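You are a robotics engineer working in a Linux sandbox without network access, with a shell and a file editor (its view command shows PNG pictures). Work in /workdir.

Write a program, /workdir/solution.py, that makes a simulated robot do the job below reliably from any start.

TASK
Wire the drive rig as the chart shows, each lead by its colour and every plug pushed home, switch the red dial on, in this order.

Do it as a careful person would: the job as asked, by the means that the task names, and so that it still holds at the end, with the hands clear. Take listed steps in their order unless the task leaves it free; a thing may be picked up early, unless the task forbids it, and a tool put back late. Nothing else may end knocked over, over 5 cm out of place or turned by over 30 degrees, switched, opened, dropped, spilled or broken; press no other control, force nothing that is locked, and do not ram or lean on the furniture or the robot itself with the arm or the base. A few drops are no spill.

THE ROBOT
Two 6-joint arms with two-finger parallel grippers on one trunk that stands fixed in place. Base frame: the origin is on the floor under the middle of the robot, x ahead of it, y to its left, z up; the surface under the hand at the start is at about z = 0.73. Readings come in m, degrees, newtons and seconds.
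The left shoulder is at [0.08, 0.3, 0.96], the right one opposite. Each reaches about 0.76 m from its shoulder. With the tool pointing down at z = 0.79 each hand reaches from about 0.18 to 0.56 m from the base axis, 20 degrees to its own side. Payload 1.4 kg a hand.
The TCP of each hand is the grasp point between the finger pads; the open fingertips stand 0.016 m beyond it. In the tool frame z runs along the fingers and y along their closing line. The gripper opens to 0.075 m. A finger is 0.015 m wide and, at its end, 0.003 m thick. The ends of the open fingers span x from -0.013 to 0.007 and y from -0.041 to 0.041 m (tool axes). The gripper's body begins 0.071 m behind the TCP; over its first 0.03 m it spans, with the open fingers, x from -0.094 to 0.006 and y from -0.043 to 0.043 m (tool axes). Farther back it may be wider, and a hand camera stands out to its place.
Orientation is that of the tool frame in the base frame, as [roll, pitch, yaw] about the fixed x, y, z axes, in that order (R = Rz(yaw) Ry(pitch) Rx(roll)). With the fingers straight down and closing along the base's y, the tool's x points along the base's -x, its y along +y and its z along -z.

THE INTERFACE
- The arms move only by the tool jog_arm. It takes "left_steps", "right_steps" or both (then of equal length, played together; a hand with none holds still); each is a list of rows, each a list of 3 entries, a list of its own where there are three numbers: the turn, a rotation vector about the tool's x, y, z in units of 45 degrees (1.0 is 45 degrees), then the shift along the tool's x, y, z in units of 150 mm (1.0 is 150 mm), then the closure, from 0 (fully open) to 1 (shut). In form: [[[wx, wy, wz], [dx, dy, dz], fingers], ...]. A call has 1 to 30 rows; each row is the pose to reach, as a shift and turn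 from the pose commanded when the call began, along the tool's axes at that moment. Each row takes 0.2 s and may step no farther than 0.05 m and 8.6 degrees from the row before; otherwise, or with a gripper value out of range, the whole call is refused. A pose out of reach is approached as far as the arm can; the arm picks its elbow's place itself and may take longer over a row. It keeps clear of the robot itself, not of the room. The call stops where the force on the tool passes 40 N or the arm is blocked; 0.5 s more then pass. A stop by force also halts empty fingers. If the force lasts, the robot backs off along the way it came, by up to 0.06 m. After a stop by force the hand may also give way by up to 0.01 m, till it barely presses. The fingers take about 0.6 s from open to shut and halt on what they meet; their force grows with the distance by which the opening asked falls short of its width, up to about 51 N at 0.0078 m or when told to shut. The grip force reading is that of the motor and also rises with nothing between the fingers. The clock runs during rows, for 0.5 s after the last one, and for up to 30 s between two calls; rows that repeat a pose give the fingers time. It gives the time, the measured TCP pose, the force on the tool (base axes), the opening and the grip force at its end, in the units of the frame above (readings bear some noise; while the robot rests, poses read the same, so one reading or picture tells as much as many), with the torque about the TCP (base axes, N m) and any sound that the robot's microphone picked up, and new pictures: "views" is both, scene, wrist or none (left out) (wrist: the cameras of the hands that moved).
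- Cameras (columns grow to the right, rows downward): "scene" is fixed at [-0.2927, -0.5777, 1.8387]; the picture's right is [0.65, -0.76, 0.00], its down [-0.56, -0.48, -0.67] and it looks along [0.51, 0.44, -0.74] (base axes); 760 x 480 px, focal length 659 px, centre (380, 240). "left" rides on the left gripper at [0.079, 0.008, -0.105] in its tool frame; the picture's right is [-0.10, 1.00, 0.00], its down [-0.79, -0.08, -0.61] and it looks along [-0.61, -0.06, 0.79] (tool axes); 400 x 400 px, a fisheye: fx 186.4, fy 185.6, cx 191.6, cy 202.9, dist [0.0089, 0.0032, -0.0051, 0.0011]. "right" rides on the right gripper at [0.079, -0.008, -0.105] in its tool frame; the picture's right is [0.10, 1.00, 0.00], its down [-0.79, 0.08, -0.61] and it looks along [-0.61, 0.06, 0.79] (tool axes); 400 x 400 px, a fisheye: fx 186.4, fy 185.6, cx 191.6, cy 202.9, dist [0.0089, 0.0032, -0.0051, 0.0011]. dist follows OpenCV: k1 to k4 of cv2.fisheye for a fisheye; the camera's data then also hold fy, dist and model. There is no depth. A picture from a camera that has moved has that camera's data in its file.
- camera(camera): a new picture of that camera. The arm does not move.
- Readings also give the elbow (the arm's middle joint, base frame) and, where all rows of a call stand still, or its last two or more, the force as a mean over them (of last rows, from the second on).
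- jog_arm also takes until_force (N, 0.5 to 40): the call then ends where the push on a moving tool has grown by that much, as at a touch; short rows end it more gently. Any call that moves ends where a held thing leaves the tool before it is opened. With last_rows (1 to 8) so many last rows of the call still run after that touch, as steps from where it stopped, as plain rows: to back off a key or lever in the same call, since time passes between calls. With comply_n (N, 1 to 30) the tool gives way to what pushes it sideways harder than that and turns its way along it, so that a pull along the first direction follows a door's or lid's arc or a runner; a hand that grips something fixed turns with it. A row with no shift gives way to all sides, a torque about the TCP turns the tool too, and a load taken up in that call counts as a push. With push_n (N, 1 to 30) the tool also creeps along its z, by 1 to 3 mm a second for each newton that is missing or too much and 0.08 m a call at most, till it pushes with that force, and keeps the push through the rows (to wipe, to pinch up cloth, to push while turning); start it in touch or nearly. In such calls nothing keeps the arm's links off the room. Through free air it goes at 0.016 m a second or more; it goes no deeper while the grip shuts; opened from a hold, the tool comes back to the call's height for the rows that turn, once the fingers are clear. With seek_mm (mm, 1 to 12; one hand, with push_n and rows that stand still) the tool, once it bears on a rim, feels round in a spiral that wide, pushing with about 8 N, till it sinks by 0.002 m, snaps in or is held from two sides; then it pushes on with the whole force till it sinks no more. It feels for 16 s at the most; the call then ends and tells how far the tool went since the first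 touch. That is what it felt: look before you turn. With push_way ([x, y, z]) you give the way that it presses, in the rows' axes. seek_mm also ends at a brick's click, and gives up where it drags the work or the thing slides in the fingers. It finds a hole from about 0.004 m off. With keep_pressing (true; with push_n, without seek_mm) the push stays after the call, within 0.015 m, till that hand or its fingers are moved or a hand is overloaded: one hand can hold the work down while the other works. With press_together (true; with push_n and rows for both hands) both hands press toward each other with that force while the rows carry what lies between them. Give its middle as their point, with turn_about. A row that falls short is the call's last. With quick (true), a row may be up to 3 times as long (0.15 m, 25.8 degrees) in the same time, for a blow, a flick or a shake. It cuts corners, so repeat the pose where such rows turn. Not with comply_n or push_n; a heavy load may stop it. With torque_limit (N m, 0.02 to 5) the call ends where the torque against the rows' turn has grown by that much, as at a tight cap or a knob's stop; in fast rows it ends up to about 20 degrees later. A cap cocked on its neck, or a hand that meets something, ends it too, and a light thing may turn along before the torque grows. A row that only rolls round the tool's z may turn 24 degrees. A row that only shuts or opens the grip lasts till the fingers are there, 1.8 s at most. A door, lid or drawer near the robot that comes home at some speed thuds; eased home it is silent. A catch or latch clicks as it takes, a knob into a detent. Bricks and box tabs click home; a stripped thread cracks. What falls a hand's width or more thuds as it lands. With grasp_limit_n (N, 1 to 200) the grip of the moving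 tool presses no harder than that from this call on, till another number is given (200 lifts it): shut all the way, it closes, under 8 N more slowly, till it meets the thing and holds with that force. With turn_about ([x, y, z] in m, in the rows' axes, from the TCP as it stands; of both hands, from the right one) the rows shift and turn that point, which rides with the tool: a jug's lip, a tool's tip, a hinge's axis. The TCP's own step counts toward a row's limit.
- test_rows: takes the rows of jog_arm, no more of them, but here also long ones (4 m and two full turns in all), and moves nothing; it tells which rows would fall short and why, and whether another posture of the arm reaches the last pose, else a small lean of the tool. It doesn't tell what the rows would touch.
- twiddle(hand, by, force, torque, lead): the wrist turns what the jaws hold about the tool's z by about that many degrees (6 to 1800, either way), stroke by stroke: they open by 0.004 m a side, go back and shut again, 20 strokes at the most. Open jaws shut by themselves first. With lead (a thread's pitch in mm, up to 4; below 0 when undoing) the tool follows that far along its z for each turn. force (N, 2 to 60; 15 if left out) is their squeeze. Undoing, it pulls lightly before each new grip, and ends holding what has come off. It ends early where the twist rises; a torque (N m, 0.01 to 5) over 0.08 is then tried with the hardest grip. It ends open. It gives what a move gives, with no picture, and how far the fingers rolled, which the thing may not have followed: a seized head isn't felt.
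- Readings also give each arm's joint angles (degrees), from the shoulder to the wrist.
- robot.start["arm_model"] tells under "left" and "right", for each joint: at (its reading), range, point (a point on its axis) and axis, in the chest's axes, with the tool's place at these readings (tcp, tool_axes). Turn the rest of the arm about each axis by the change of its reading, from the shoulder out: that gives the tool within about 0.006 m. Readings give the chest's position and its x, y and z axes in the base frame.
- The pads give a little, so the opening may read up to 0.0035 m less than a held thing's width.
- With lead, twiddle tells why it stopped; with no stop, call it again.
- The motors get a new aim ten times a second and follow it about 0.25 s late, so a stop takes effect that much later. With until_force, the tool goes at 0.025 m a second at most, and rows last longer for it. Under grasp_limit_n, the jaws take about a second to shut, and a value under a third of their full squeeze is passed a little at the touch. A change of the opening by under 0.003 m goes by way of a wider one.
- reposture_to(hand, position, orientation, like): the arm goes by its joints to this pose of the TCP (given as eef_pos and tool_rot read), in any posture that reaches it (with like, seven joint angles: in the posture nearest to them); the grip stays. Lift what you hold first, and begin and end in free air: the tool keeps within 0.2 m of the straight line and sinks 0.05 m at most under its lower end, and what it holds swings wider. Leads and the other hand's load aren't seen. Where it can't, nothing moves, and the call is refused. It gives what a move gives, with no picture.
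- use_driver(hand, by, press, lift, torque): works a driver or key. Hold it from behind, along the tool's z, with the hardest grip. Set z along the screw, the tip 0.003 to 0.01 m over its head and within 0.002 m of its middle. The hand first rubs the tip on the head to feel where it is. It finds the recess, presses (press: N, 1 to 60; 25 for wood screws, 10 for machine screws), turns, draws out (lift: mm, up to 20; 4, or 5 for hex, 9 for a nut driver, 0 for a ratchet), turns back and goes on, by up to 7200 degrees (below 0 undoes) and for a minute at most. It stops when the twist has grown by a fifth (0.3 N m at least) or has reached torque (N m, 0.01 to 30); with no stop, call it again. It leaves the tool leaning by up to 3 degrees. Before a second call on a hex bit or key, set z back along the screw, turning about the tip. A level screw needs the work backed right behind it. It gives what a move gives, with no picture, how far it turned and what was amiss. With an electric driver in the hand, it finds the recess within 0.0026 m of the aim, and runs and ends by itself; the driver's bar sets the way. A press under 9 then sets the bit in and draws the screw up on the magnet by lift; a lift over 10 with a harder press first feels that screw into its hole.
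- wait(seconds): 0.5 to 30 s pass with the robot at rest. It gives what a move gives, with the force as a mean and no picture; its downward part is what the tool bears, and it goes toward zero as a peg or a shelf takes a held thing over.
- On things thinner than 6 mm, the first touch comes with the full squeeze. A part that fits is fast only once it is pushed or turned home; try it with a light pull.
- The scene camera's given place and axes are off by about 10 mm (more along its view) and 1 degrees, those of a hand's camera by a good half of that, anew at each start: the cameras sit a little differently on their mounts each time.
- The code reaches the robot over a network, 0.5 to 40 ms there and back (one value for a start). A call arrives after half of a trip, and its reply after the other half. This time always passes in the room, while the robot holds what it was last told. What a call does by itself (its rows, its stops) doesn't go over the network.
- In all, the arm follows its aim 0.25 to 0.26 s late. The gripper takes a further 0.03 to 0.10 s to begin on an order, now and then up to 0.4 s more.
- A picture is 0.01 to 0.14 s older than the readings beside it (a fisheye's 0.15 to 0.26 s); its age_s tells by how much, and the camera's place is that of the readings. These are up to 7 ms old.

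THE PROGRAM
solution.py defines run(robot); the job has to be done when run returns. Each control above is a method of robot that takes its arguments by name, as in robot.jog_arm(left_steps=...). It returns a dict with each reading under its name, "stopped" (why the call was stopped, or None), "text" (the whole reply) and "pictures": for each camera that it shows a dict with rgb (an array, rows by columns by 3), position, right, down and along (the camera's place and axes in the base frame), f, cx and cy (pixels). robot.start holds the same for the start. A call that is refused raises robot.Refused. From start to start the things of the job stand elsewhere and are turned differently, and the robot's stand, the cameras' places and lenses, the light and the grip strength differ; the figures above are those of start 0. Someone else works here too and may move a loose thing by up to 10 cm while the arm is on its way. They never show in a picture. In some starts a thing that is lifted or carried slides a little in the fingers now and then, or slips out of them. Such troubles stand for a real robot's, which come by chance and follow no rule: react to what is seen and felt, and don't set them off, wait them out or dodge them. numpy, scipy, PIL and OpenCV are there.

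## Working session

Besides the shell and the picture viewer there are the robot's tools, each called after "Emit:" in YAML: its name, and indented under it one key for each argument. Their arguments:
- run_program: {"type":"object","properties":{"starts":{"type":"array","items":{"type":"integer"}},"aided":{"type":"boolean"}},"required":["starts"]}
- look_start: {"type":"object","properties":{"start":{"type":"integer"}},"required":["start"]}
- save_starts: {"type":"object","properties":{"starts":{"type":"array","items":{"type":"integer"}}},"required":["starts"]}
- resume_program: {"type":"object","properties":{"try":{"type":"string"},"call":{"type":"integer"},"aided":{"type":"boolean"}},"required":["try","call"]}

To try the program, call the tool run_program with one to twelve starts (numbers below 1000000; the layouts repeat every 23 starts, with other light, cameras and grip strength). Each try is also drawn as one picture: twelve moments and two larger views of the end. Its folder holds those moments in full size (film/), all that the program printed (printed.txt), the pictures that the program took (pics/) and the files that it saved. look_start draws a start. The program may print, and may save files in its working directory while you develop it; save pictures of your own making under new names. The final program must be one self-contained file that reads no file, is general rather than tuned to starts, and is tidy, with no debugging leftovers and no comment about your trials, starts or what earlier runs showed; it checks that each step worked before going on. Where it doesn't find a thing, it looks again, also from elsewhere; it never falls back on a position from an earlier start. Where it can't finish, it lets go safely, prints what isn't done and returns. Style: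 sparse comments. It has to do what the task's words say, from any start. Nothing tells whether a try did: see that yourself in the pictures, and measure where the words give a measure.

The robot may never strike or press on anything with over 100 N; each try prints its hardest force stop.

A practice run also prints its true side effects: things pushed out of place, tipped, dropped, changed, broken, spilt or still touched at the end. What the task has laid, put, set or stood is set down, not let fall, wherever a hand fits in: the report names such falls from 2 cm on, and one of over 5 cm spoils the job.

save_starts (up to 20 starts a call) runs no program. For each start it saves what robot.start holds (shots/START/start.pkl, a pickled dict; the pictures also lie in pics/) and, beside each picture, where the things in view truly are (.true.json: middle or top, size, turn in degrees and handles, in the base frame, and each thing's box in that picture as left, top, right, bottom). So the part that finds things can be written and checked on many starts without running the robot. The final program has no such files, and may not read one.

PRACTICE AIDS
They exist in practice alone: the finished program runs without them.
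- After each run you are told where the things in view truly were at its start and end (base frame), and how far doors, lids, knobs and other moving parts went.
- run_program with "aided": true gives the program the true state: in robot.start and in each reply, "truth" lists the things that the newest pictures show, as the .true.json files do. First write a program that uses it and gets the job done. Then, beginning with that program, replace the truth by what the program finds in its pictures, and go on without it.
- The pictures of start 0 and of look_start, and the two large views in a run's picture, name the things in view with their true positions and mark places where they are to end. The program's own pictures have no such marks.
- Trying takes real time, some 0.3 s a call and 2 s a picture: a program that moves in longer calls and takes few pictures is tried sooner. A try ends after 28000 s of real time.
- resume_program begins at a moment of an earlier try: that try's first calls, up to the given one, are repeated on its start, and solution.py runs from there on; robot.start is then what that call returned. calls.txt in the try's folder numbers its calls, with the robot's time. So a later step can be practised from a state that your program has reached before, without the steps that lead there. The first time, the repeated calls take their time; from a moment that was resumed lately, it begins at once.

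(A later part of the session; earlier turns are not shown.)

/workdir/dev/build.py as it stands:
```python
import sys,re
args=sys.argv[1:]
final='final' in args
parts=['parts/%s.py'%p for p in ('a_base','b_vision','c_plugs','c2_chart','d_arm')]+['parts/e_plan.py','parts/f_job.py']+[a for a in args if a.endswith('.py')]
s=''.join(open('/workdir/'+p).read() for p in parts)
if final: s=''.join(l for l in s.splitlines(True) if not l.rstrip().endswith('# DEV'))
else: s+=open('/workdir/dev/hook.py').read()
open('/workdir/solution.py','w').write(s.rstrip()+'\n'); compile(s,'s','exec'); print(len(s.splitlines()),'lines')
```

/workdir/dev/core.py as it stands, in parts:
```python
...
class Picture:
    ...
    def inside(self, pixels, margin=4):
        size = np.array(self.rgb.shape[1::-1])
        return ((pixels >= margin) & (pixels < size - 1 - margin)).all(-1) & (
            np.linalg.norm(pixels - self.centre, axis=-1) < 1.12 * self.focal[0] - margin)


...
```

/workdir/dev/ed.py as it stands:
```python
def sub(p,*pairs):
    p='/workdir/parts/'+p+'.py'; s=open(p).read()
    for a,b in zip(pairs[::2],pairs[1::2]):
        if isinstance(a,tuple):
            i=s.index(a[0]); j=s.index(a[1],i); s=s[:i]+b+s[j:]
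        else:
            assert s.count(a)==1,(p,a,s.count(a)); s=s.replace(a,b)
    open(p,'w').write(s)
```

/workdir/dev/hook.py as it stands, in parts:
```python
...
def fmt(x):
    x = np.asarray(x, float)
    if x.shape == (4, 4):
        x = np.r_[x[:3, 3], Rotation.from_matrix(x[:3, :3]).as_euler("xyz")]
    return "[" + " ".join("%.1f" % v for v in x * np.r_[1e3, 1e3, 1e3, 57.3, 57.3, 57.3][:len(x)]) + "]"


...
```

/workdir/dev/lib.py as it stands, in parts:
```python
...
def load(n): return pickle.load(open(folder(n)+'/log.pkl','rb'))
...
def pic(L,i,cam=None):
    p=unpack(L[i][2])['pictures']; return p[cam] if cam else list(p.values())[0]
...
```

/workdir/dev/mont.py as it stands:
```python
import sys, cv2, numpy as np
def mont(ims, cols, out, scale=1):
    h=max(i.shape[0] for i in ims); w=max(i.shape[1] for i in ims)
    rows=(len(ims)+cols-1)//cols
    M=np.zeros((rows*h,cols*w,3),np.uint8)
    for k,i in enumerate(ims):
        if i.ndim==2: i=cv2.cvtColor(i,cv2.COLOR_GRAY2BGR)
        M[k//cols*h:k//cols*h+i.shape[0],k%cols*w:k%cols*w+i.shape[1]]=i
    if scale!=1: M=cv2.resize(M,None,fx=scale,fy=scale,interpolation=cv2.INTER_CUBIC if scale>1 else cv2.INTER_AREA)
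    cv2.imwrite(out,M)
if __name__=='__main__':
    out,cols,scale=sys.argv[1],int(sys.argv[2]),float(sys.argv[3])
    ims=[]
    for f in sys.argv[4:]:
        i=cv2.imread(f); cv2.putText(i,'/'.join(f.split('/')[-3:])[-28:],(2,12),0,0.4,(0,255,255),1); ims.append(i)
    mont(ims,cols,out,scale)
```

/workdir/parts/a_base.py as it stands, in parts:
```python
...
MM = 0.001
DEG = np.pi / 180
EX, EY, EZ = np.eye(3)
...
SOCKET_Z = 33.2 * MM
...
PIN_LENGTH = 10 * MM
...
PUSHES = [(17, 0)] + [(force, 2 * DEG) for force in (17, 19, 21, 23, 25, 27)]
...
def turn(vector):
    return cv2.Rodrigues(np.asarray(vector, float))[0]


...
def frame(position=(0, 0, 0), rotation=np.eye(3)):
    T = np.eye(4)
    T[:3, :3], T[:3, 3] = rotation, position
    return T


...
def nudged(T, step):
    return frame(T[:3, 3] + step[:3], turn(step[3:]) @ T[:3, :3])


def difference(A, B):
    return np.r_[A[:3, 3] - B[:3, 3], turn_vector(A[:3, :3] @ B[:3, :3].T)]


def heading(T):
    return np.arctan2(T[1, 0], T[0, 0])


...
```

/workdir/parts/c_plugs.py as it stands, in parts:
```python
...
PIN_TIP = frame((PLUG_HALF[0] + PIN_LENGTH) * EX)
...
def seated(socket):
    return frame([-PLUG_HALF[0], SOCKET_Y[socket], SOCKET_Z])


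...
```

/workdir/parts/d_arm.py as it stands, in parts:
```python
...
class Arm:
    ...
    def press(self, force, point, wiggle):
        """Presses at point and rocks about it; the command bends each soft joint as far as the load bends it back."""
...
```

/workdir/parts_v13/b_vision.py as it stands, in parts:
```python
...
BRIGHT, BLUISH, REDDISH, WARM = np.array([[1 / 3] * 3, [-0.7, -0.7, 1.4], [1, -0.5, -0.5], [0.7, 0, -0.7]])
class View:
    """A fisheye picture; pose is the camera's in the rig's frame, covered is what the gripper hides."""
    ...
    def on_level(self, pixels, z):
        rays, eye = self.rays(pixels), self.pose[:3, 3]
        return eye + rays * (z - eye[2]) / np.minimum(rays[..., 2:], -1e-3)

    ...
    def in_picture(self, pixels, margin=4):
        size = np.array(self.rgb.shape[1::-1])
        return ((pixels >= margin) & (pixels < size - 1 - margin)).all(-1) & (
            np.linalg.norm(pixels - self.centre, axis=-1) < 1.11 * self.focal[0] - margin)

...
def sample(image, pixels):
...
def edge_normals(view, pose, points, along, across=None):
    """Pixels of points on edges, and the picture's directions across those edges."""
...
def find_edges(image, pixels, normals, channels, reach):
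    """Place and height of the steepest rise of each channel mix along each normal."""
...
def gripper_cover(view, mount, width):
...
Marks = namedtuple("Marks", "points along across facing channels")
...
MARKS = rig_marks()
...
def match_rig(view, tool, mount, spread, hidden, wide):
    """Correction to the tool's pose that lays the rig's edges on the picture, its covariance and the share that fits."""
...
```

```bash
cd /workdir/dev && cat > t9.py <<'E'
from lib import *
# residuals of the mat's edge marks when the pose is fitted to the rig's own marks alone
import lib
full=MARKS; mat=(full.channels==WARM).all(1); lib.MARKS=Marks(*(c[~mat] for c in full)); R={}
for s in('16:2','16:1','16:16'):
    L,N=load(s)
    for n in N:
        if 'tool' not in n or abs(n['tool'][1,3])<.3: continue
        v=View(pic(L,n['call'])); hid=cv2.dilate(gripper_cover(v,n['mount'],n['width']),np.ones((7,7),np.uint8))
        x,c,q=lib.match_rig(v,n['tool'],n['mount'],np.diag(np.r_[[2*MM]*3,[.6*DEG]*3])**2,hid,False); v.pose=nudged(n['tool'],x)@n['mount']
        P=full.points[mat]; px,nn=edge_normals(v,v.pose,P,full.along[mat],full.across[mat]); f,st=find_edges(v.smooth,px,nn,full.channels[mat],6)
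        ok=v.in_picture(px)&(sample(hid,px)==0)&(st>10)&(np.abs(P[:,1])>.395)
        if s=='16:2' or abs(heading(n['tool']))<2.6: print(s,n['call'],fmt(n['tool'][:3,3]),fmt(x),'%.2f'%q,ok.sum(),(v.on_level(f[ok],0)[::2,1]*1e3))
E
python t9.py | cut -c1-150 | head -32
```

```text
16:2 316 [-68.0 -304.0 95.8] [0.4 -0.1 -0.2 0.1 0.0 0.1] 0.74 7 [-399.7 -399.  -398.1 -397.6]
16:2 318 [-66.1 -305.0 44.1] [0.4 -0.1 0.1 0.0 0.2 0.1] 0.72 7 [-401.1 -399.9 -398.3 -396.7]
16:2 322 [-68.3 -302.9 18.8] [0.2 -0.1 0.3 -0.0 0.2 0.1] 0.56 7 [-400.9 -399.9 -398.5 -397.8]
16:2 341 [-71.2 -374.8 93.9] [0.3 -0.1 -0.5 0.1 -0.2 0.1] 0.74 8 [-399.3 -399.1 -398.9 -398.9]
16:2 343 [-79.2 -325.5 93.7] [0.0 -0.2 0.5 0.1 0.2 0.1] 0.71 10 [-401.1 -400.4 -399.8 -399.  -398.3]
16:2 345 [-75.6 -325.6 42.2] [0.2 0.0 0.2 -0.0 0.2 -0.1] 0.64 7 [-400.6 -400.1 -399.5 -398.5]
16:2 349 [-76.7 -326.4 19.6] [0.5 0.5 0.4 -0.1 0.1 -0.2] 0.67 6 [-400.1 -400.1 -399.7]
16:2 448 [-70.0 302.4 94.2] [0.3 0.2 0.0 -0.0 0.1 -0.1] 0.80 7 [399.8 399.4 398.6 398.3]
16:2 450 [-70.4 302.3 43.3] [0.7 0.1 0.0 -0.1 0.3 -0.1] 0.68 7 [399.8 399.  398.4 397.6]
16:2 454 [-69.9 302.8 19.6] [0.9 -0.3 -0.2 -0.0 0.1 -0.1] 0.56 7 [398.8 398.6 397.8 397.5]
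16:2 463 [-70.4 363.1 91.9] [-0.3 0.4 0.2 0.0 -0.0 -0.0] 0.87 8 [400.6 400.2 399.7 399.6]
16:2 465 [-68.6 362.3 94.6] [0.2 0.3 0.0 -0.0 0.0 -0.1] 0.89 8 [400.1 399.6 399.1 398.8]
16:2 467 [-67.9 361.4 43.5] [-0.2 -0.0 0.1 0.0 -0.0 0.1] 0.86 6 [399.  399.1 399.1]
16:2 470 [-67.1 362.2 21.0] [0.2 -0.1 -0.2 -0.0 -0.1 -0.0] 0.90 6 [398.6 398.6 398.6]
16:2 604 [-79.0 341.7 91.7] [0.1 0.5 0.3 0.0 0.1 -0.1] 0.74 8 [400.3 399.8 399.6 399.4]
16:1 376 [-76.5 -325.0 94.0] [0.1 -0.0 0.4 0.1 0.2 0.0] 0.79 10 [-400.3 -400.  -399.7 -399.1 -398.7]
16:1 378 [-74.2 -323.9 44.0] [0.1 0.1 0.3 -0.0 0.2 -0.1] 0.62 7 [-400.3 -400.1 -399.8 -398.6]
16:1 382 [-74.9 -324.3 18.4] [0.2 0.1 -0.2 0.1 -0.0 -0.1] 0.58 7 [-398.4 -397.8 -397.6 -397.4]
16:16 382 [-79.0 -324.6 93.7] [0.1 -0.2 0.6 0.1 0.3 0.1] 0.66 10 [-401.2 -400.6 -400.  -398.8 -398.3]
16:16 384 [-77.3 -324.6 41.8] [0.1 0.2 0.1 -0.1 0.1 -0.1] 0.62 7 [-399.7 -399.6 -398.9 -398.6]
16:16 388 [-77.0 -324.4 19.8] [-0.1 0.2 0.1 0.0 0.1 -0.2] 0.62 7 [-399.2 -399.1 -398.9 -398.1]
```

```bash
cd /workdir/dev && grep "pushed PORT 4" ../runs/016_start16/trace.txt | cut -c1-100; n=$(grep "pushed PORT 4" ../runs/016_start16/trace.txt | head -1 | cut -d' ' -f1); python - <<E
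from lib import *
L,N=load('16:16')
for i in range($n,$n+24,4):
    n,kw,r=L[i]; h=[k for k in kw if 'steps' in k][0][:-6]; print(i,h,len(kw[h+'_steps']),r[h+'_joint angles'],r[h+'_force'],round(r['t']-L[i-1 if L[i-1][0]!='camera' else i-2][2]['t'],1))
E
grep -h "pushed PORT 4" ../runs/016_start2/trace.txt ../runs/016_start14/trace.txt | cut -c1-100
```

```text
322 pushed PORT 4 7 0 -4.5  ERR [4.6 0.0 -0.8] true yaw 1 pitch 0
324 pushed PORT 4 7 2 -4.7  ERR [3.6 0.0 -0.8] true yaw 0 pitch 0
326 pushed PORT 4 9 0 -4.3  ERR [3.6 0.0 -0.8] true yaw 1 pitch 0
328 pushed PORT 4 9 2 -3.2  ERR [2.6 0.0 -0.8] true yaw 0 pitch 0
330 pushed PORT 4 11 0 -3.6  ERR [2.6 0.0 -0.8] true yaw 1 pitch 0
332 pushed PORT 4 11 2 -2.2  ERR [1.6 0.0 0.2] true yaw 0 pitch -1
334 pushed PORT 4 13 0 -2.3  ERR [1.6 0.0 0.2] true yaw 0 pitch -1
336 pushed PORT 4 13 2 -3.0  ERR [1.6 0.0 0.2] true yaw 0 pitch -1
338 pushed PORT 4 15 0 -2.1  ERR [1.6 0.0 0.2] true yaw 0 pitch -1
340 pushed PORT 4 15 2 -2.3  ERR [0.6 0.0 0.2] true yaw 0 pitch -1
342 pushed PORT 4 17 0 -2.7  ERR [0.6 0.0 0.2] true yaw 0 pitch -1
344 pushed PORT 4 17 2 -1.9 SNAP ERR [0.6 0.0 0.2] true yaw 0 pitch -1
322 right 20 [29.7, 47.1, 0.0, 85.3, 20.6, 102.8, 25.5] [-1.3, 0.1, 0.7] 4.5
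326 right 20 [29.7, 47.1, 0.0, 85.2, 20.4, 102.6, 25.5] [-3.8, -2.0, 0.0] 4.6
330 right 22 [29.7, 47.1, 0.0, 85.5, 19.9, 103.0, 25.6] [0.7, -0.3, -0.2] 5.0
334 right 22 [29.8, 47.1, 0.0, 85.6, 19.5, 103.5, 25.9] [1.6, 1.4, 1.1] 5.0
338 right 22 [29.8, 47.2, 0.0, 85.5, 19.5, 103.6, 25.8] [-0.6, 0.6, -0.6] 4.9
342 right 22 [29.8, 47.3, 0.0, 85.2, 19.8, 103.6, 25.8] [-1.0, -0.3, -1.9] 5.0
275 pushed PORT 4 7 0 -5.9  ERR [4.4 -0.1 -0.8] true yaw -0 pitch 0
277 pushed PORT 4 7 2 -5.6  ERR [3.4 -0.1 -0.8] true yaw -0 pitch 0
279 pushed PORT 4 9 0 -5.5  ERR [3.4 -0.1 -0.8] true yaw -0 pitch 0
281 pushed PORT 4 9 2 -2.8 SNAP ERR [-0.6 -0.0 0.2] true yaw 1 pitch -1
274 pushed PORT 4 7 0 -6.0  ERR [5.0 0.2 -0.8] true yaw 1 pitch 0
276 pushed PORT 4 7 2 -4.9  ERR [4.0 0.2 0.2] true yaw 1 pitch -1
278 pushed PORT 4 9 0 -5.3  ERR [4.0 0.2 -0.8] true yaw 1 pitch 0
280 pushed PORT 4 9 2 -1.8 SNAP ERR [-0.0 0.3 0.2] true yaw -0 pitch -2
```

```bash
cd /workdir/dev && cat >> summ.py <<'E'
    if 'p' in sys.argv:
        o=[]
        for w in k('plan'):
            if w[-1]=='True':
                l=' '.join(w); p=re.findall(r'\[(.*?)\]',l); a=p[0].split(); to=l.split('-> ')[1]
                o.append('%s(%.0f,%.0f,%.0f)>%s%s'%(w[2][0],float(a[0]),float(a[1]),float(a[5]),'%.0f'%float(p[1].split()[1]) if to[0]=='[' else 'P'+to[5] if 'PORT' in to else to[0],'!'*('DRAG' in w)))
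        print('   ',' '.join(o))
E
python summ.py 16 p | grep '>'
```

```text
    o(-59,-99,-2)>-127 o(-58,-35,0)>P6 g(-59,99,-0)>131 g(-59,35,0)>P1 w(-59,-169,-1)>25 w(-61,-225,-48)>-20 y(-60,169,-1)>197 w(-59,22,22)>Z w(-54,-14,-32)>P2 y(-59,198,11)>-40 y(-62,225,46)>5 y(-61,-39,-23)>D y(-54,-1,39)>P4 b(-60,-302,0)>P5 b(-72,-333,-65)>S b(-56,-163,-2)>S r(-62,304,-1)>200 r(-60,365,15)>260 r(-58,200,-17)>P3 r(-56,252,50)>Y o(-63,-129,0)>L g(-62,130,-0)>X
    o(-58,-98,0)>-126 o(-58,-34,1)>P6 g(-59,99,-3)>131 g(-59,35,1)>P1 w(-58,-168,-0)>25 w(-60,-224,-47)>-20 y(-59,169,-2)>197 w(-61,22,21)>Z w(-54,-17,-34)>P2 y(-59,194,5)>-60 y(-66,220,49)>P4 y(-63,-60,-14)>D b(-60,-303,-0)>P5 b(-74,-328,-65)>S r(-61,302,-3)>200 r(-60,365,17)>260 r(-60,199,-17)>P3 r(-59,249,51)>Y o(-61,-126,2)>L g(-62,131,-3)>X
    o(-58,-99,-0)>-127 o(-58,-34,0)>P6 g(-59,99,-2)>131 g(-59,34,1)>P1 w(-59,-168,1)>25 w(-60,-224,-49)>-20 y(-58,169,-1)>201 w(-60,25,22)>Z w(-55,-18,-32)>P2 y(-60,200,10)>-40 y(-62,225,48)>5 y(-64,-35,-23)>D y(-56,-1,38)>P4 b(-61,-302,1)>P5 b(-75,-331,-63)>S b(-56,-164,-2)>S r(-61,303,-0)>200 r(-60,364,16)>260 r(-60,197,-17)>P3 r(-58,250,52)>Y o(-61,-128,5)>L g(-63,130,-2)>X
    o(-58,-98,0)>-126 o(-58,-34,1)>P6 g(-59,99,-3)>131 g(-59,35,1)>P1 w(-59,-168,-1)>25 w(-61,-225,-49)>-20 y(-59,169,-2)>197 w(-59,24,20)>Z w(-54,-16,-32)>P2 y(-59,196,3)>-60 y(-66,220,50)>P4 y(-65,-59,-14)>D b(-60,-303,0)>P5 b(-74,-332,-62)>S b(-55,-164,-4)>S r(-61,303,-0)>200 r(-60,365,17)>260 r(-61,197,-18)>P3 r(-58,251,51)>Y o(-60,-126,3)>L g(-61,132,-4)>X
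    o(-58,-98,-0)>-126 o(-58,-35,1)>P6 g(-59,99,-2)>131 g(-59,35,-0)>P1 w(-59,-169,-1)>25 w(-60,-224,-50)>-20 y(-59,169,-2)>197 w(-61,23,21)>Z w(-55,-19,-34)>P2 y(-60,196,9)>-40 y(-62,224,47)>5 y(-60,-39,-21)>D y(-54,1,40)>P4 b(-60,-302,2)>P5 b(-74,-329,-64)>S r(-61,303,-3)>200 r(-60,366,16)>260 r(-61,198,-19)>P3 r(-56,251,52)>Y o(-60,-126,2)>L g(-61,132,-2)>X
```

```bash
cd /workdir/dev && python - <<'E'
from ed import sub
sub('a_base',('# Force (N) and wiggle','# Hue, its'),'''PUSH_FORCES = (13, 16, 19, 22)
''')
sub('d_arm','def press(self, force, point, wiggle):','def press(self, force, point):',
 ('        for row, share in enumerate([0, 0,','            path.append(self.bent'),'''        for row, share in enumerate([0, 0, 0.08, 0.16, 0.26, 0.38, 0.5, 0.6, 0.75, 0.9] + [1] * 10 + [0.5, 0]):
            rock = frame(rotation=turn(2 * DEG * (share > 0.7) * np.array([0, np.cos(0.9 * row), np.sin(0.9 * row)])))
''')
sub('f_job','for force, wiggle in PUSHES:','for force in PUSH_FORCES:',', SOCKET_Z], wiggle)',', SOCKET_Z])','force, round(wiggle / DEG),','force, 2,',
 ('            short = difference(seated(socket), hold.plug)[0]','                break\n        return False'),'''            short = difference(seated(socket) @ PIN_TIP, hold.plug @ PIN_TIP)
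            entered = short[0] < (8.5 if force < 15 else 7) * MM and np.linalg.norm(short[1:3]) < 2.5 * MM
            if not entered or beyond > 3 * MM or (force > 15 and self.rig_moved > 0.025):
''','-(PIN_LENGTH + 3 * MM) * EX','-(PIN_LENGTH + 4 * MM) * EX','miss + 7 * MM * EX','miss + 8 * MM * EX')
sub('c_plugs','return fit > 0.3 and inside[0] > 0.4 * area[0] and np.linalg.norm(difference(pose, home)[:3]) < 3 * MM','return fit > 0.25 and inside[0] > 0.3 * area[0] and np.linalg.norm(difference(pose, home)[:3]) < 4.5 * MM')
E
cat ../runs/016*/trace.txt | grep "home?" | sed 's/.*home? //' | awk '{print $NF, $(NF-1), $0}' | sort -n | head -8 | cut -c10-70; cd ..; python dev/build.py; nproc
```

```text
 X MOTOR [-2.1 -0.4 -0.0] 0.50 0.55
 X MOTOR [-2.3 0.1 0.0] 0.46 0.63
 X MOTOR [-1.5 -0.2 0.0] 0.64 0.69
 Z MOTOR [-1.2 0.2 0.0] 0.93 0.69
 PORT 2 [-3.6 0.2 -0.0] 0.94 0.72
 PORT 1 [-2.3 -0.4 -0.1] 0.39 0.75
 PORT 1 [-1.5 -0.2 -0.0] 0.61 0.79
 Z MOTOR [-1.1 -0.1 -0.0] 0.78 0.79
1614 lines
2
```

Emit:
run_program:
  starts: [23,28,30,31,32,34,35,38,40,41,43,45]
  aided: true

```text
start 23: the program ran to its end; ended at 637 s after 480 calls; force stops 0; side effects: none; picture: runs/017_start23/film.png
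truly, at the start (base frame, m): green lead middle [0.303, 0.057, 0.741]; green plug middle [0.41, 0.092, 0.745], turned 91.0 degrees; green plug middle [0.412, 0.028, 0.745], turned 91.0 degrees; red lead middle [0.296, 0.325, 0.741]; red plug middle [0.404, 0.36, 0.745], turned 91.0 degrees; red plug middle [0.405, 0.296, 0.745], turned 91.0 degrees; white lead middle [0.31, -0.21, 0.741]; white plug middle [0.417, -0.176, 0.745], turned 91.0 degrees; white plug middle [0.419, -0.24, 0.745], turned 91.0 degrees; blue lead middle [0.313, -0.345, 0.741]; blue plug middle [0.42, -0.31, 0.745], turned 91.0 degrees; blue plug middle [0.422, -0.374, 0.745], turned 91.0 degrees; yellow lead middle [0.3, 0.191, 0.741]; yellow plug middle [0.407, 0.226, 0.745], turned 91.0 degrees; yellow plug middle [0.409, 0.162, 0.745], turned 91.0 degrees; orange lead middle [0.306, -0.076, 0.741]
truly, at the end (base frame, m): green lead middle [0.359, 0.167, 0.754]; green plug middle [0.452, 0.289, 0.771], turned 92.0 degrees; green plug middle [0.457, 0.084, 0.771], turned 92.0 degrees; red lead middle [0.358, 0.126, 0.756]; red plug middle [0.454, 0.224, 0.771], turned 92.0 degrees; red plug middle [0.458, 0.013, 0.771], turned 90.0 degrees; white lead middle [0.35, 0.109, 0.752]; white plug middle [0.455, 0.159, 0.771], turned 92.0 degrees; white plug middle [0.457, 0.048, 0.771], turned 91.0 degrees; blue lead middle [0.357, -0.131, 0.753]; blue plug middle [0.46, -0.06, 0.771], turned 92.0 degrees; blue plug middle [0.463, -0.171, 0.771], turned 91.0 degrees; yellow lead middle [0.363, -0.138, 0.753]; yellow plug middle [0.458, -0.024, 0.771], turned 93.0 degrees; yellow plug middle [0.465, -0.235, 0.771], turned 90.0 degrees; orange lead middle [0.366, -0.189, 0.754]
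All leads are plugged in and the dial is on.
calls 481 real 1032 cpu 76

start 28: the program ran to its end; ended at 664 s after 488 calls; force stops 0; side effects: none; picture: runs/017_start28/film.png
truly, at the start (base frame, m): green lead middle [0.316, 0.017, 0.741]; green plug middle [0.425, 0.049, 0.745], turned 90.0 degrees; green plug middle [0.425, -0.015, 0.745], turned 90.0 degrees; red lead middle [0.316, 0.285, 0.741]; red plug middle [0.425, 0.317, 0.745], turned 90.0 degrees; red plug middle [0.425, 0.253, 0.745], turned 90.0 degrees; white lead middle [0.316, -0.251, 0.741]; white plug middle [0.425, -0.219, 0.745], turned 90.0 degrees; white plug middle [0.425, -0.283, 0.745], turned 90.0 degrees; blue lead middle [0.316, -0.385, 0.741]; blue plug middle [0.425, -0.353, 0.745], turned 90.0 degrees; blue plug middle [0.425, -0.417, 0.745], turned 90.0 degrees; yellow lead middle [0.316, 0.151, 0.741]; yellow plug middle [0.425, 0.183, 0.745], turned 90.0 degrees; yellow plug middle [0.425, 0.119, 0.745], turned 90.0 degrees; orange lead middle [0.316, -0.117, 0.741]
truly, at the end (base frame, m): green lead middle [0.375, 0.125, 0.755]; green plug middle [0.471, 0.245, 0.771], turned 90.0 degrees; green plug middle [0.471, 0.04, 0.771], turned 90.0 degrees; red lead middle [0.373, 0.084, 0.756]; red plug middle [0.471, 0.18, 0.771], turned 90.0 degrees; red plug middle [0.471, -0.032, 0.771], turned 89.0 degrees; white lead middle [0.365, 0.067, 0.752]; white plug middle [0.471, 0.115, 0.771], turned 90.0 degrees; white plug middle [0.471, 0.004, 0.771], turned 90.0 degrees; blue lead middle [0.365, -0.17, 0.753]; blue plug middle [0.47, -0.104, 0.771], turned 91.0 degrees; blue plug middle [0.471, -0.215, 0.771], turned 90.0 degrees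; yellow lead middle [0.373, -0.177, 0.752]; yellow plug middle [0.471, -0.068, 0.771], turned 91.0 degrees; yellow plug middle [0.471, -0.28, 0.771], turned 89.0 degrees; orange lead middle [0.371, -0.239, 0.755]
All leads are plugged in and the dial is on.
calls 489 real 1034 cpu 76

start 30: the program ran to its end; ended at 941 s after 665 calls; force stops 3, the hardest at 40 N; side effects: none; picture: runs/017_start30/film.png
truly, at the start (base frame, m): green lead middle [0.31, -0.031, 0.741]; green plug middle [0.419, 0.0, 0.745], turned 89.0 degrees; green plug middle [0.418, -0.064, 0.745], turned 89.0 degrees; red lead middle [0.313, 0.237, 0.741]; red plug middle [0.422, 0.268, 0.745], turned 89.0 degrees; red plug middle [0.421, 0.204, 0.745], turned 89.0 degrees; white lead middle [0.308, -0.299, 0.741]; white plug middle [0.416, -0.268, 0.745], turned 89.0 degrees; white plug middle [0.416, -0.332, 0.745], turned 89.0 degrees; blue lead middle [0.306, -0.433, 0.741]; blue plug middle [0.415, -0.402, 0.745], turned 89.0 degrees; blue plug middle [0.414, -0.466, 0.745], turned 89.0 degrees; yellow lead middle [0.312, 0.103, 0.741]; yellow plug middle [0.421, 0.134, 0.745], turned 89.0 degrees; yellow plug middle [0.42, 0.07, 0.745], turned 89.0 degrees; orange lead middle [0.309, -0.165, 0.741]
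truly, at the end (base frame, m): green lead middle [0.358, 0.086, 0.753]; green plug middle [0.457, 0.195, 0.771], turned 91.0 degrees; green plug middle [0.458, -0.01, 0.771], turned 90.0 degrees; red lead middle [0.361, 0.024, 0.753]; red plug middle [0.458, 0.13, 0.772], turned 91.0 degrees; red plug middle [0.46, -0.081, 0.771], turned 89.0 degrees; white lead middle [0.355, 0.009, 0.755]; white plug middle [0.459, 0.065, 0.771], turned 91.0 degrees; white plug middle [0.458, -0.046, 0.771], turned 91.0 degrees; blue lead middle [0.357, -0.222, 0.753]; blue plug middle [0.461, -0.154, 0.771], turned 91.0 degrees; blue plug middle [0.463, -0.265, 0.771], turned 90.0 degrees; yellow lead middle [0.364, -0.229, 0.752]; yellow plug middle [0.461, -0.118, 0.771], turned 92.0 degrees; yellow plug middle [0.464, -0.329, 0.771], turned 90.0 degrees; orange lead middle [0.364, -0.289, 0.755]
All leads are plugged in and the dial is on.
calls 666 real 1604 cpu 91

start 31: the program ran to its end; ended at 630 s after 466 calls; force stops 0; side effects: none; picture: runs/017_start31/film.png
truly, at the start (base frame, m): green lead middle [0.307, 0.007, 0.741]; green plug middle [0.415, 0.04, 0.745], turned 90.0 degrees; green plug middle [0.416, -0.024, 0.745], turned 90.0 degrees; red lead middle [0.305, 0.275, 0.741]; red plug middle [0.413, 0.308, 0.745], turned 90.0 degrees; red plug middle [0.414, 0.244, 0.745], turned 90.0 degrees; white lead middle [0.31, -0.261, 0.741]; white plug middle [0.418, -0.228, 0.745], turned 90.0 degrees; white plug middle [0.418, -0.292, 0.745], turned 90.0 degrees; blue lead middle [0.311, -0.395, 0.741]; blue plug middle [0.419, -0.362, 0.745], turned 90.0 degrees; blue plug middle [0.419, -0.426, 0.745], turned 90.0 degrees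; yellow lead middle [0.306, 0.141, 0.741]; yellow plug middle [0.414, 0.174, 0.745], turned 90.0 degrees; yellow plug middle [0.415, 0.11, 0.745], turned 90.0 degrees; orange lead middle [0.308, -0.127, 0.741]
truly, at the end (base frame, m): green lead middle [0.365, 0.116, 0.754]; green plug middle [0.46, 0.236, 0.771], turned 91.0 degrees; green plug middle [0.461, 0.031, 0.771], turned 91.0 degrees; red lead middle [0.363, 0.074, 0.756]; red plug middle [0.461, 0.171, 0.771], turned 91.0 degrees; red plug middle [0.462, -0.04, 0.771], turned 89.0 degrees; white lead middle [0.356, 0.058, 0.752]; white plug middle [0.461, 0.106, 0.771], turned 91.0 degrees; white plug middle [0.462, -0.004, 0.771], turned 90.0 degrees; blue lead middle [0.358, -0.183, 0.753]; blue plug middle [0.463, -0.113, 0.771], turned 91.0 degrees; blue plug middle [0.464, -0.224, 0.771], turned 90.0 degrees; yellow lead middle [0.365, -0.189, 0.753]; yellow plug middle [0.463, -0.077, 0.771], turned 92.0 degrees; yellow plug middle [0.464, -0.288, 0.771], turned 89.0 degrees; orange lead middle [0.367, -0.239, 0.754]
All leads are plugged in and the dial is on.
calls 467 real 977 cpu 74

start 32: the program ran to its end; ended at 654 s after 479 calls; force stops 0; side effects: none; picture: runs/017_start32/film.png
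truly, at the start (base frame, m): green lead middle [0.318, -0.044, 0.741]; green plug middle [0.426, -0.011, 0.745], turned 90.0 degrees; green plug middle [0.427, -0.075, 0.745], turned 90.0 degrees; red lead middle [0.316, 0.224, 0.741]; red plug middle [0.424, 0.257, 0.745], turned 90.0 degrees; red plug middle [0.425, 0.193, 0.745], turned 90.0 degrees; white lead middle [0.32, -0.312, 0.741]; white plug middle [0.428, -0.279, 0.745], turned 90.0 degrees; white plug middle [0.429, -0.343, 0.745], turned 90.0 degrees; blue lead middle [0.321, -0.446, 0.741]; blue plug middle [0.429, -0.413, 0.745], turned 90.0 degrees; blue plug middle [0.43, -0.477, 0.745], turned 90.0 degrees; yellow lead middle [0.317, 0.09, 0.741]; yellow plug middle [0.425, 0.123, 0.745], turned 90.0 degrees; yellow plug middle [0.426, 0.059, 0.745], turned 90.0 degrees; orange lead middle [0.319, -0.178, 0.741]
truly, at the end (base frame, m): green lead middle [0.376, 0.066, 0.755]; green plug middle [0.471, 0.185, 0.772], turned 91.0 degrees; green plug middle [0.472, -0.02, 0.771], turned 91.0 degrees; red lead middle [0.374, 0.024, 0.756]; red plug middle [0.472, 0.12, 0.771], turned 91.0 degrees; red plug middle [0.471, -0.091, 0.771], turned 89.0 degrees; white lead middle [0.367, 0.007, 0.752]; white plug middle [0.472, 0.055, 0.771], turned 91.0 degrees; white plug middle [0.473, -0.055, 0.771], turned 90.0 degrees; blue lead middle [0.368, -0.23, 0.753]; blue plug middle [0.474, -0.164, 0.771], turned 91.0 degrees; blue plug middle [0.474, -0.275, 0.771], turned 90.0 degrees; yellow lead middle [0.376, -0.237, 0.752]; yellow plug middle [0.474, -0.128, 0.772], turned 91.0 degrees; yellow plug middle [0.475, -0.339, 0.771], turned 89.0 degrees; orange lead middle [0.375, -0.3, 0.755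]
All leads are plugged in and the dial is on.
calls 480 real 1027 cpu 74

start 34: the program ran to its end; ended at 653 s after 477 calls; force stops 0; side effects: none; picture: runs/017_start34/film.png
truly, at the start (base frame, m): green lead middle [0.306, -0.041, 0.741]; green plug middle [0.414, -0.007, 0.745], turned 91.0 degrees; green plug middle [0.415, -0.071, 0.745], turned 91.0 degrees; red lead middle [0.3, 0.227, 0.741]; red plug middle [0.407, 0.261, 0.745], turned 91.0 degrees; red plug middle [0.409, 0.197, 0.745], turned 91.0 degrees; white lead middle [0.313, -0.309, 0.741]; white plug middle [0.42, -0.275, 0.745], turned 91.0 degrees; white plug middle [0.422, -0.339, 0.745], turned 91.0 degrees; blue lead middle [0.316, -0.443, 0.741]; blue plug middle [0.424, -0.409, 0.745], turned 91.0 degrees; blue plug middle [0.425, -0.473, 0.745], turned 91.0 degrees; yellow lead middle [0.303, 0.093, 0.741]; yellow plug middle [0.411, 0.127, 0.745], turned 91.0 degrees; yellow plug middle [0.412, 0.063, 0.745], turned 91.0 degrees; orange lead middle [0.31, -0.175, 0.741]
truly, at the end (base frame, m): green lead middle [0.363, 0.068, 0.754]; green plug middle [0.455, 0.19, 0.771], turned 92.0 degrees; green plug middle [0.46, -0.015, 0.771], turned 92.0 degrees; red lead middle [0.362, 0.027, 0.756]; red plug middle [0.457, 0.125, 0.771], turned 92.0 degrees; red plug middle [0.462, -0.086, 0.771], turned 90.0 degrees; white lead middle [0.354, 0.01, 0.752]; white plug middle [0.459, 0.06, 0.771], turned 92.0 degrees; white plug middle [0.461, -0.05, 0.771], turned 91.0 degrees; blue lead middle [0.36, -0.23, 0.753]; blue plug middle [0.464, -0.159, 0.771], turned 92.0 degrees; blue plug middle [0.467, -0.269, 0.771], turned 91.0 degrees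; yellow lead middle [0.367, -0.236, 0.753]; yellow plug middle [0.463, -0.123, 0.771], turned 93.0 degrees; yellow plug middle [0.468, -0.334, 0.771], turned 90.0 degrees; orange lead middle [0.369, -0.287, 0.754]
All leads are plugged in and the dial is on.
calls 478 real 1018 cpu 77

start 35: the program ran to its end; ended at 666 s after 488 calls; force stops 0; side effects: none; picture: runs/017_start35/film.png
truly, at the start (base frame, m): green lead middle [0.32, 0.006, 0.741]; green plug middle [0.428, 0.039, 0.745], turned 91.0 degrees; green plug middle [0.429, -0.025, 0.745], turned 91.0 degrees; red lead middle [0.316, 0.274, 0.741]; red plug middle [0.424, 0.307, 0.745], turned 91.0 degrees; red plug middle [0.425, 0.243, 0.745], turned 91.0 degrees; white lead middle [0.324, -0.262, 0.741]; white plug middle [0.432, -0.229, 0.745], turned 91.0 degrees; white plug middle [0.433, -0.293, 0.745], turned 91.0 degrees; blue lead middle [0.326, -0.397, 0.741]; blue plug middle [0.434, -0.363, 0.745], turned 91.0 degrees; blue plug middle [0.435, -0.427, 0.745], turned 91.0 degrees; yellow lead middle [0.318, 0.139, 0.741]; yellow plug middle [0.426, 0.173, 0.745], turned 91.0 degrees; yellow plug middle [0.427, 0.109, 0.745], turned 91.0 degrees; orange lead middle [0.322, -0.129, 0.741]
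truly, at the end (base frame, m): green lead middle [0.378, 0.114, 0.755]; green plug middle [0.471, 0.236, 0.772], turned 91.0 degrees; green plug middle [0.475, 0.031, 0.771], turned 91.0 degrees; red lead middle [0.376, 0.073, 0.756]; red plug middle [0.472, 0.17, 0.771], turned 91.0 degrees; red plug middle [0.476, -0.041, 0.771], turned 90.0 degrees; white lead middle [0.368, 0.056, 0.752]; white plug middle [0.473, 0.106, 0.771], turned 91.0 degrees; white plug middle [0.475, -0.005, 0.771], turned 90.0 degrees; blue lead middle [0.372, -0.182, 0.753]; blue plug middle [0.477, -0.114, 0.771], turned 91.0 degrees; blue plug middle [0.478, -0.224, 0.771], turned 91.0 degrees; yellow lead middle [0.38, -0.188, 0.752]; yellow plug middle [0.476, -0.078, 0.771], turned 92.0 degrees; yellow plug middle [0.48, -0.289, 0.771], turned 90.0 degrees; orange lead middle [0.379, -0.249, 0.755]
All leads are plugged in and the dial is on.
calls 489 real 1044 cpu 77

start 38: the program ran to its end; ended at 655 s after 479 calls; force stops 0; side effects: none; picture: runs/017_start38/film.png
truly, at the start (base frame, m): green lead middle [0.316, 0.017, 0.741]; green plug middle [0.425, 0.049, 0.745], turned 90.0 degrees; green plug middle [0.425, -0.015, 0.745], turned 90.0 degrees; red lead middle [0.316, 0.285, 0.741]; red plug middle [0.425, 0.317, 0.745], turned 90.0 degrees; red plug middle [0.425, 0.253, 0.745], turned 90.0 degrees; white lead middle [0.316, -0.251, 0.741]; white plug middle [0.425, -0.219, 0.745], turned 90.0 degrees; white plug middle [0.425, -0.283, 0.745], turned 90.0 degrees; blue lead middle [0.316, -0.385, 0.741]; blue plug middle [0.425, -0.353, 0.745], turned 90.0 degrees; blue plug middle [0.425, -0.417, 0.745], turned 90.0 degrees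; yellow lead middle [0.316, 0.151, 0.741]; yellow plug middle [0.425, 0.183, 0.745], turned 90.0 degrees; yellow plug middle [0.425, 0.119, 0.745], turned 90.0 degrees; orange lead middle [0.316, -0.117, 0.741]
truly, at the end (base frame, m): green lead middle [0.375, 0.125, 0.754]; green plug middle [0.471, 0.245, 0.771], turned 90.0 degrees; green plug middle [0.471, 0.04, 0.771], turned 90.0 degrees; red lead middle [0.373, 0.084, 0.756]; red plug middle [0.471, 0.18, 0.771], turned 91.0 degrees; red plug middle [0.47, -0.032, 0.771], turned 89.0 degrees; white lead middle [0.365, 0.067, 0.752]; white plug middle [0.471, 0.115, 0.771], turned 90.0 degrees; white plug middle [0.471, 0.004, 0.771], turned 89.0 degrees; blue lead middle [0.365, -0.169, 0.753]; blue plug middle [0.471, -0.104, 0.771], turned 90.0 degrees; blue plug middle [0.471, -0.215, 0.771], turned 90.0 degrees; yellow lead middle [0.372, -0.177, 0.752]; yellow plug middle [0.471, -0.069, 0.771], turned 91.0 degrees; yellow plug middle [0.471, -0.28, 0.771], turned 89.0 degrees; orange lead middle [0.371, -0.239, 0.755]
All leads are plugged in and the dial is on.
calls 480 real 1052 cpu 79

start 40: the program ran to its end; ended at 643 s after 473 calls; force stops 0; side effects: none; picture: runs/017_start40/film.png
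truly, at the start (base frame, m): green lead middle [0.356, -0.04, 0.741]; green plug middle [0.464, -0.007, 0.745], turned 91.0 degrees; green plug middle [0.465, -0.071, 0.745], turned 91.0 degrees; red lead middle [0.353, 0.228, 0.741]; red plug middle [0.461, 0.261, 0.745], turned 91.0 degrees; red plug middle [0.462, 0.197, 0.745], turned 91.0 degrees; white lead middle [0.36, -0.308, 0.741]; white plug middle [0.468, -0.275, 0.745], turned 91.0 degrees; white plug middle [0.468, -0.339, 0.745], turned 91.0 degrees; blue lead middle [0.361, -0.443, 0.741]; blue plug middle [0.469, -0.409, 0.745], turned 91.0 degrees; blue plug middle [0.47, -0.473, 0.745], turned 91.0 degrees; yellow lead middle [0.355, 0.094, 0.741]; yellow plug middle [0.463, 0.127, 0.745], turned 91.0 degrees; yellow plug middle [0.463, 0.063, 0.745], turned 91.0 degrees; orange lead middle [0.358, -0.174, 0.741]
truly, at the end (base frame, m): green lead middle [0.414, 0.068, 0.756]; green plug middle [0.508, 0.189, 0.772], turned 91.0 degrees; green plug middle [0.511, -0.016, 0.771], turned 91.0 degrees; red lead middle [0.413, 0.028, 0.757]; red plug middle [0.509, 0.124, 0.771], turned 91.0 degrees; red plug middle [0.512, -0.087, 0.771], turned 90.0 degrees; white lead middle [0.404, 0.01, 0.752]; white plug middle [0.51, 0.059, 0.771], turned 91.0 degrees; white plug middle [0.509, -0.051, 0.771], turned 90.0 degrees; blue lead middle [0.407, -0.227, 0.753]; blue plug middle [0.513, -0.16, 0.771], turned 91.0 degrees; blue plug middle [0.514, -0.27, 0.771], turned 90.0 degrees; yellow lead middle [0.415, -0.234, 0.752]; yellow plug middle [0.512, -0.124, 0.771], turned 92.0 degrees; yellow plug middle [0.515, -0.335, 0.771], turned 90.0 degrees; orange lead middle [0.415, -0.296, 0.755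]
All leads are plugged in and the dial is on.
calls 474 real 996 cpu 78

start 41: the program ran to its end; ended at 666 s after 484 calls; force stops 0; side effects: none; picture: runs/017_start41/film.png
truly, at the start (base frame, m): green lead middle [0.362, 0.011, 0.741]; green plug middle [0.471, 0.042, 0.745], turned 89.0 degrees; green plug middle [0.47, -0.022, 0.745], turned 89.0 degrees; red lead middle [0.365, 0.279, 0.741]; red plug middle [0.474, 0.31, 0.745], turned 89.0 degrees; red plug middle [0.473, 0.246, 0.745], turned 89.0 degrees; white lead middle [0.359, -0.257, 0.741]; white plug middle [0.468, -0.226, 0.745], turned 89.0 degrees; white plug middle [0.467, -0.29, 0.745], turned 89.0 degrees; blue lead middle [0.357, -0.391, 0.741]; blue plug middle [0.466, -0.36, 0.745], turned 89.0 degrees; blue plug middle [0.465, -0.424, 0.745], turned 89.0 degrees; yellow lead middle [0.363, 0.145, 0.741]; yellow plug middle [0.472, 0.176, 0.745], turned 89.0 degrees; yellow plug middle [0.471, 0.112, 0.745], turned 89.0 degrees; orange lead middle [0.36, -0.123, 0.741]
truly, at the end (base frame, m): green lead middle [0.422, 0.119, 0.754]; green plug middle [0.519, 0.237, 0.771], turned 89.0 degrees; green plug middle [0.517, 0.032, 0.771], turned 90.0 degrees; red lead middle [0.418, 0.077, 0.756]; red plug middle [0.518, 0.172, 0.771], turned 90.0 degrees; red plug middle [0.514, -0.039, 0.771], turned 88.0 degrees; white lead middle [0.411, 0.061, 0.752]; white plug middle [0.518, 0.107, 0.771], turned 90.0 degrees; white plug middle [0.517, -0.004, 0.771], turned 89.0 degrees; blue lead middle [0.409, -0.176, 0.753]; blue plug middle [0.515, -0.112, 0.771], turned 90.0 degrees; blue plug middle [0.514, -0.223, 0.771], turned 89.0 degrees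; yellow lead middle [0.416, -0.183, 0.752]; yellow plug middle [0.516, -0.076, 0.771], turned 91.0 degrees; yellow plug middle [0.513, -0.287, 0.771], turned 88.0 degrees; orange lead middle [0.414, -0.245, 0.755]
All leads are plugged in and the dial is on.
calls 485 real 1039 cpu 80

start 43: the program ran to its end; ended at 655 s after 480 calls; force stops 0; side effects: none; picture: runs/017_start43/film.png
truly, at the start (base frame, m): green lead middle [0.298, 0.021, 0.741]; green plug middle [0.406, 0.055, 0.745], turned 91.0 degrees; green plug middle [0.407, -0.009, 0.745], turned 91.0 degrees; red lead middle [0.293, 0.289, 0.741]; red plug middle [0.401, 0.323, 0.745], turned 91.0 degrees; red plug middle [0.402, 0.259, 0.745], turned 91.0 degrees; white lead middle [0.303, -0.247, 0.741]; white plug middle [0.411, -0.213, 0.745], turned 91.0 degrees; white plug middle [0.412, -0.277, 0.745], turned 91.0 degrees; blue lead middle [0.306, -0.381, 0.741]; blue plug middle [0.414, -0.347, 0.745], turned 91.0 degrees; blue plug middle [0.415, -0.411, 0.745], turned 91.0 degrees; yellow lead middle [0.296, 0.155, 0.741]; yellow plug middle [0.403, 0.189, 0.745], turned 91.0 degrees; yellow plug middle [0.405, 0.125, 0.745], turned 91.0 degrees; orange lead middle [0.301, -0.113, 0.741]
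truly, at the end (base frame, m): green lead middle [0.355, 0.13, 0.754]; green plug middle [0.449, 0.251, 0.771], turned 91.0 degrees; green plug middle [0.452, 0.046, 0.771], turned 91.0 degrees; red lead middle [0.353, 0.088, 0.756]; red plug middle [0.45, 0.186, 0.771], turned 92.0 degrees; red plug middle [0.453, -0.025, 0.771], turned 90.0 degrees; white lead middle [0.346, 0.072, 0.752]; white plug middle [0.451, 0.121, 0.771], turned 91.0 degrees; white plug middle [0.453, 0.011, 0.771], turned 90.0 degrees; blue lead middle [0.351, -0.168, 0.754]; blue plug middle [0.455, -0.098, 0.771], turned 92.0 degrees; blue plug middle [0.457, -0.208, 0.771], turned 91.0 degrees; yellow lead middle [0.358, -0.175, 0.753]; yellow plug middle [0.455, -0.062, 0.771], turned 92.0 degrees; yellow plug middle [0.459, -0.273, 0.771], turned 90.0 degrees; orange lead middle [0.36, -0.224, 0.754]
All leads are plugged in and the dial is on.
calls 481 real 1021 cpu 78

start 45: the program ran to its end; ended at 654 s after 479 calls; force stops 0; side effects: none; picture: runs/017_start45/film.png
truly, at the start (base frame, m): green lead middle [0.303, 0.016, 0.741]; green plug middle [0.411, 0.05, 0.745], turned 91.0 degrees; green plug middle [0.413, -0.014, 0.745], turned 91.0 degrees; red lead middle [0.297, 0.284, 0.741]; red plug middle [0.404, 0.318, 0.745], turned 91.0 degrees; red plug middle [0.406, 0.254, 0.745], turned 91.0 degrees; white lead middle [0.31, -0.252, 0.741]; white plug middle [0.418, -0.218, 0.745], turned 91.0 degrees; white plug middle [0.419, -0.282, 0.745], turned 91.0 degrees; blue lead middle [0.313, -0.386, 0.741]; blue plug middle [0.421, -0.352, 0.745], turned 91.0 degrees; blue plug middle [0.423, -0.416, 0.745], turned 91.0 degrees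; yellow lead middle [0.3, 0.15, 0.741]; yellow plug middle [0.408, 0.184, 0.745], turned 91.0 degrees; yellow plug middle [0.409, 0.12, 0.745], turned 91.0 degrees; orange lead middle [0.307, -0.118, 0.741]
truly, at the end (base frame, m): green lead middle [0.359, 0.125, 0.754]; green plug middle [0.453, 0.247, 0.771], turned 92.0 degrees; green plug middle [0.457, 0.042, 0.771], turned 92.0 degrees; red lead middle [0.358, 0.084, 0.756]; red plug middle [0.454, 0.182, 0.771], turned 92.0 degrees; red plug middle [0.458, -0.029, 0.771], turned 90.0 degrees; white lead middle [0.351, 0.066, 0.752]; white plug middle [0.456, 0.117, 0.771], turned 92.0 degrees; white plug middle [0.459, 0.006, 0.771], turned 91.0 degrees; blue lead middle [0.358, -0.174, 0.753]; blue plug middle [0.461, -0.102, 0.771], turned 92.0 degrees; blue plug middle [0.464, -0.212, 0.771], turned 90.0 degrees; yellow lead middle [0.365, -0.179, 0.753]; yellow plug middle [0.46, -0.066, 0.771], turned 93.0 degrees; yellow plug middle [0.466, -0.277, 0.771], turned 90.0 degrees; orange lead middle [0.367, -0.231, 0.754]
All leads are plugged in and the dial is on.
calls 480 real 1015 cpu 76
```

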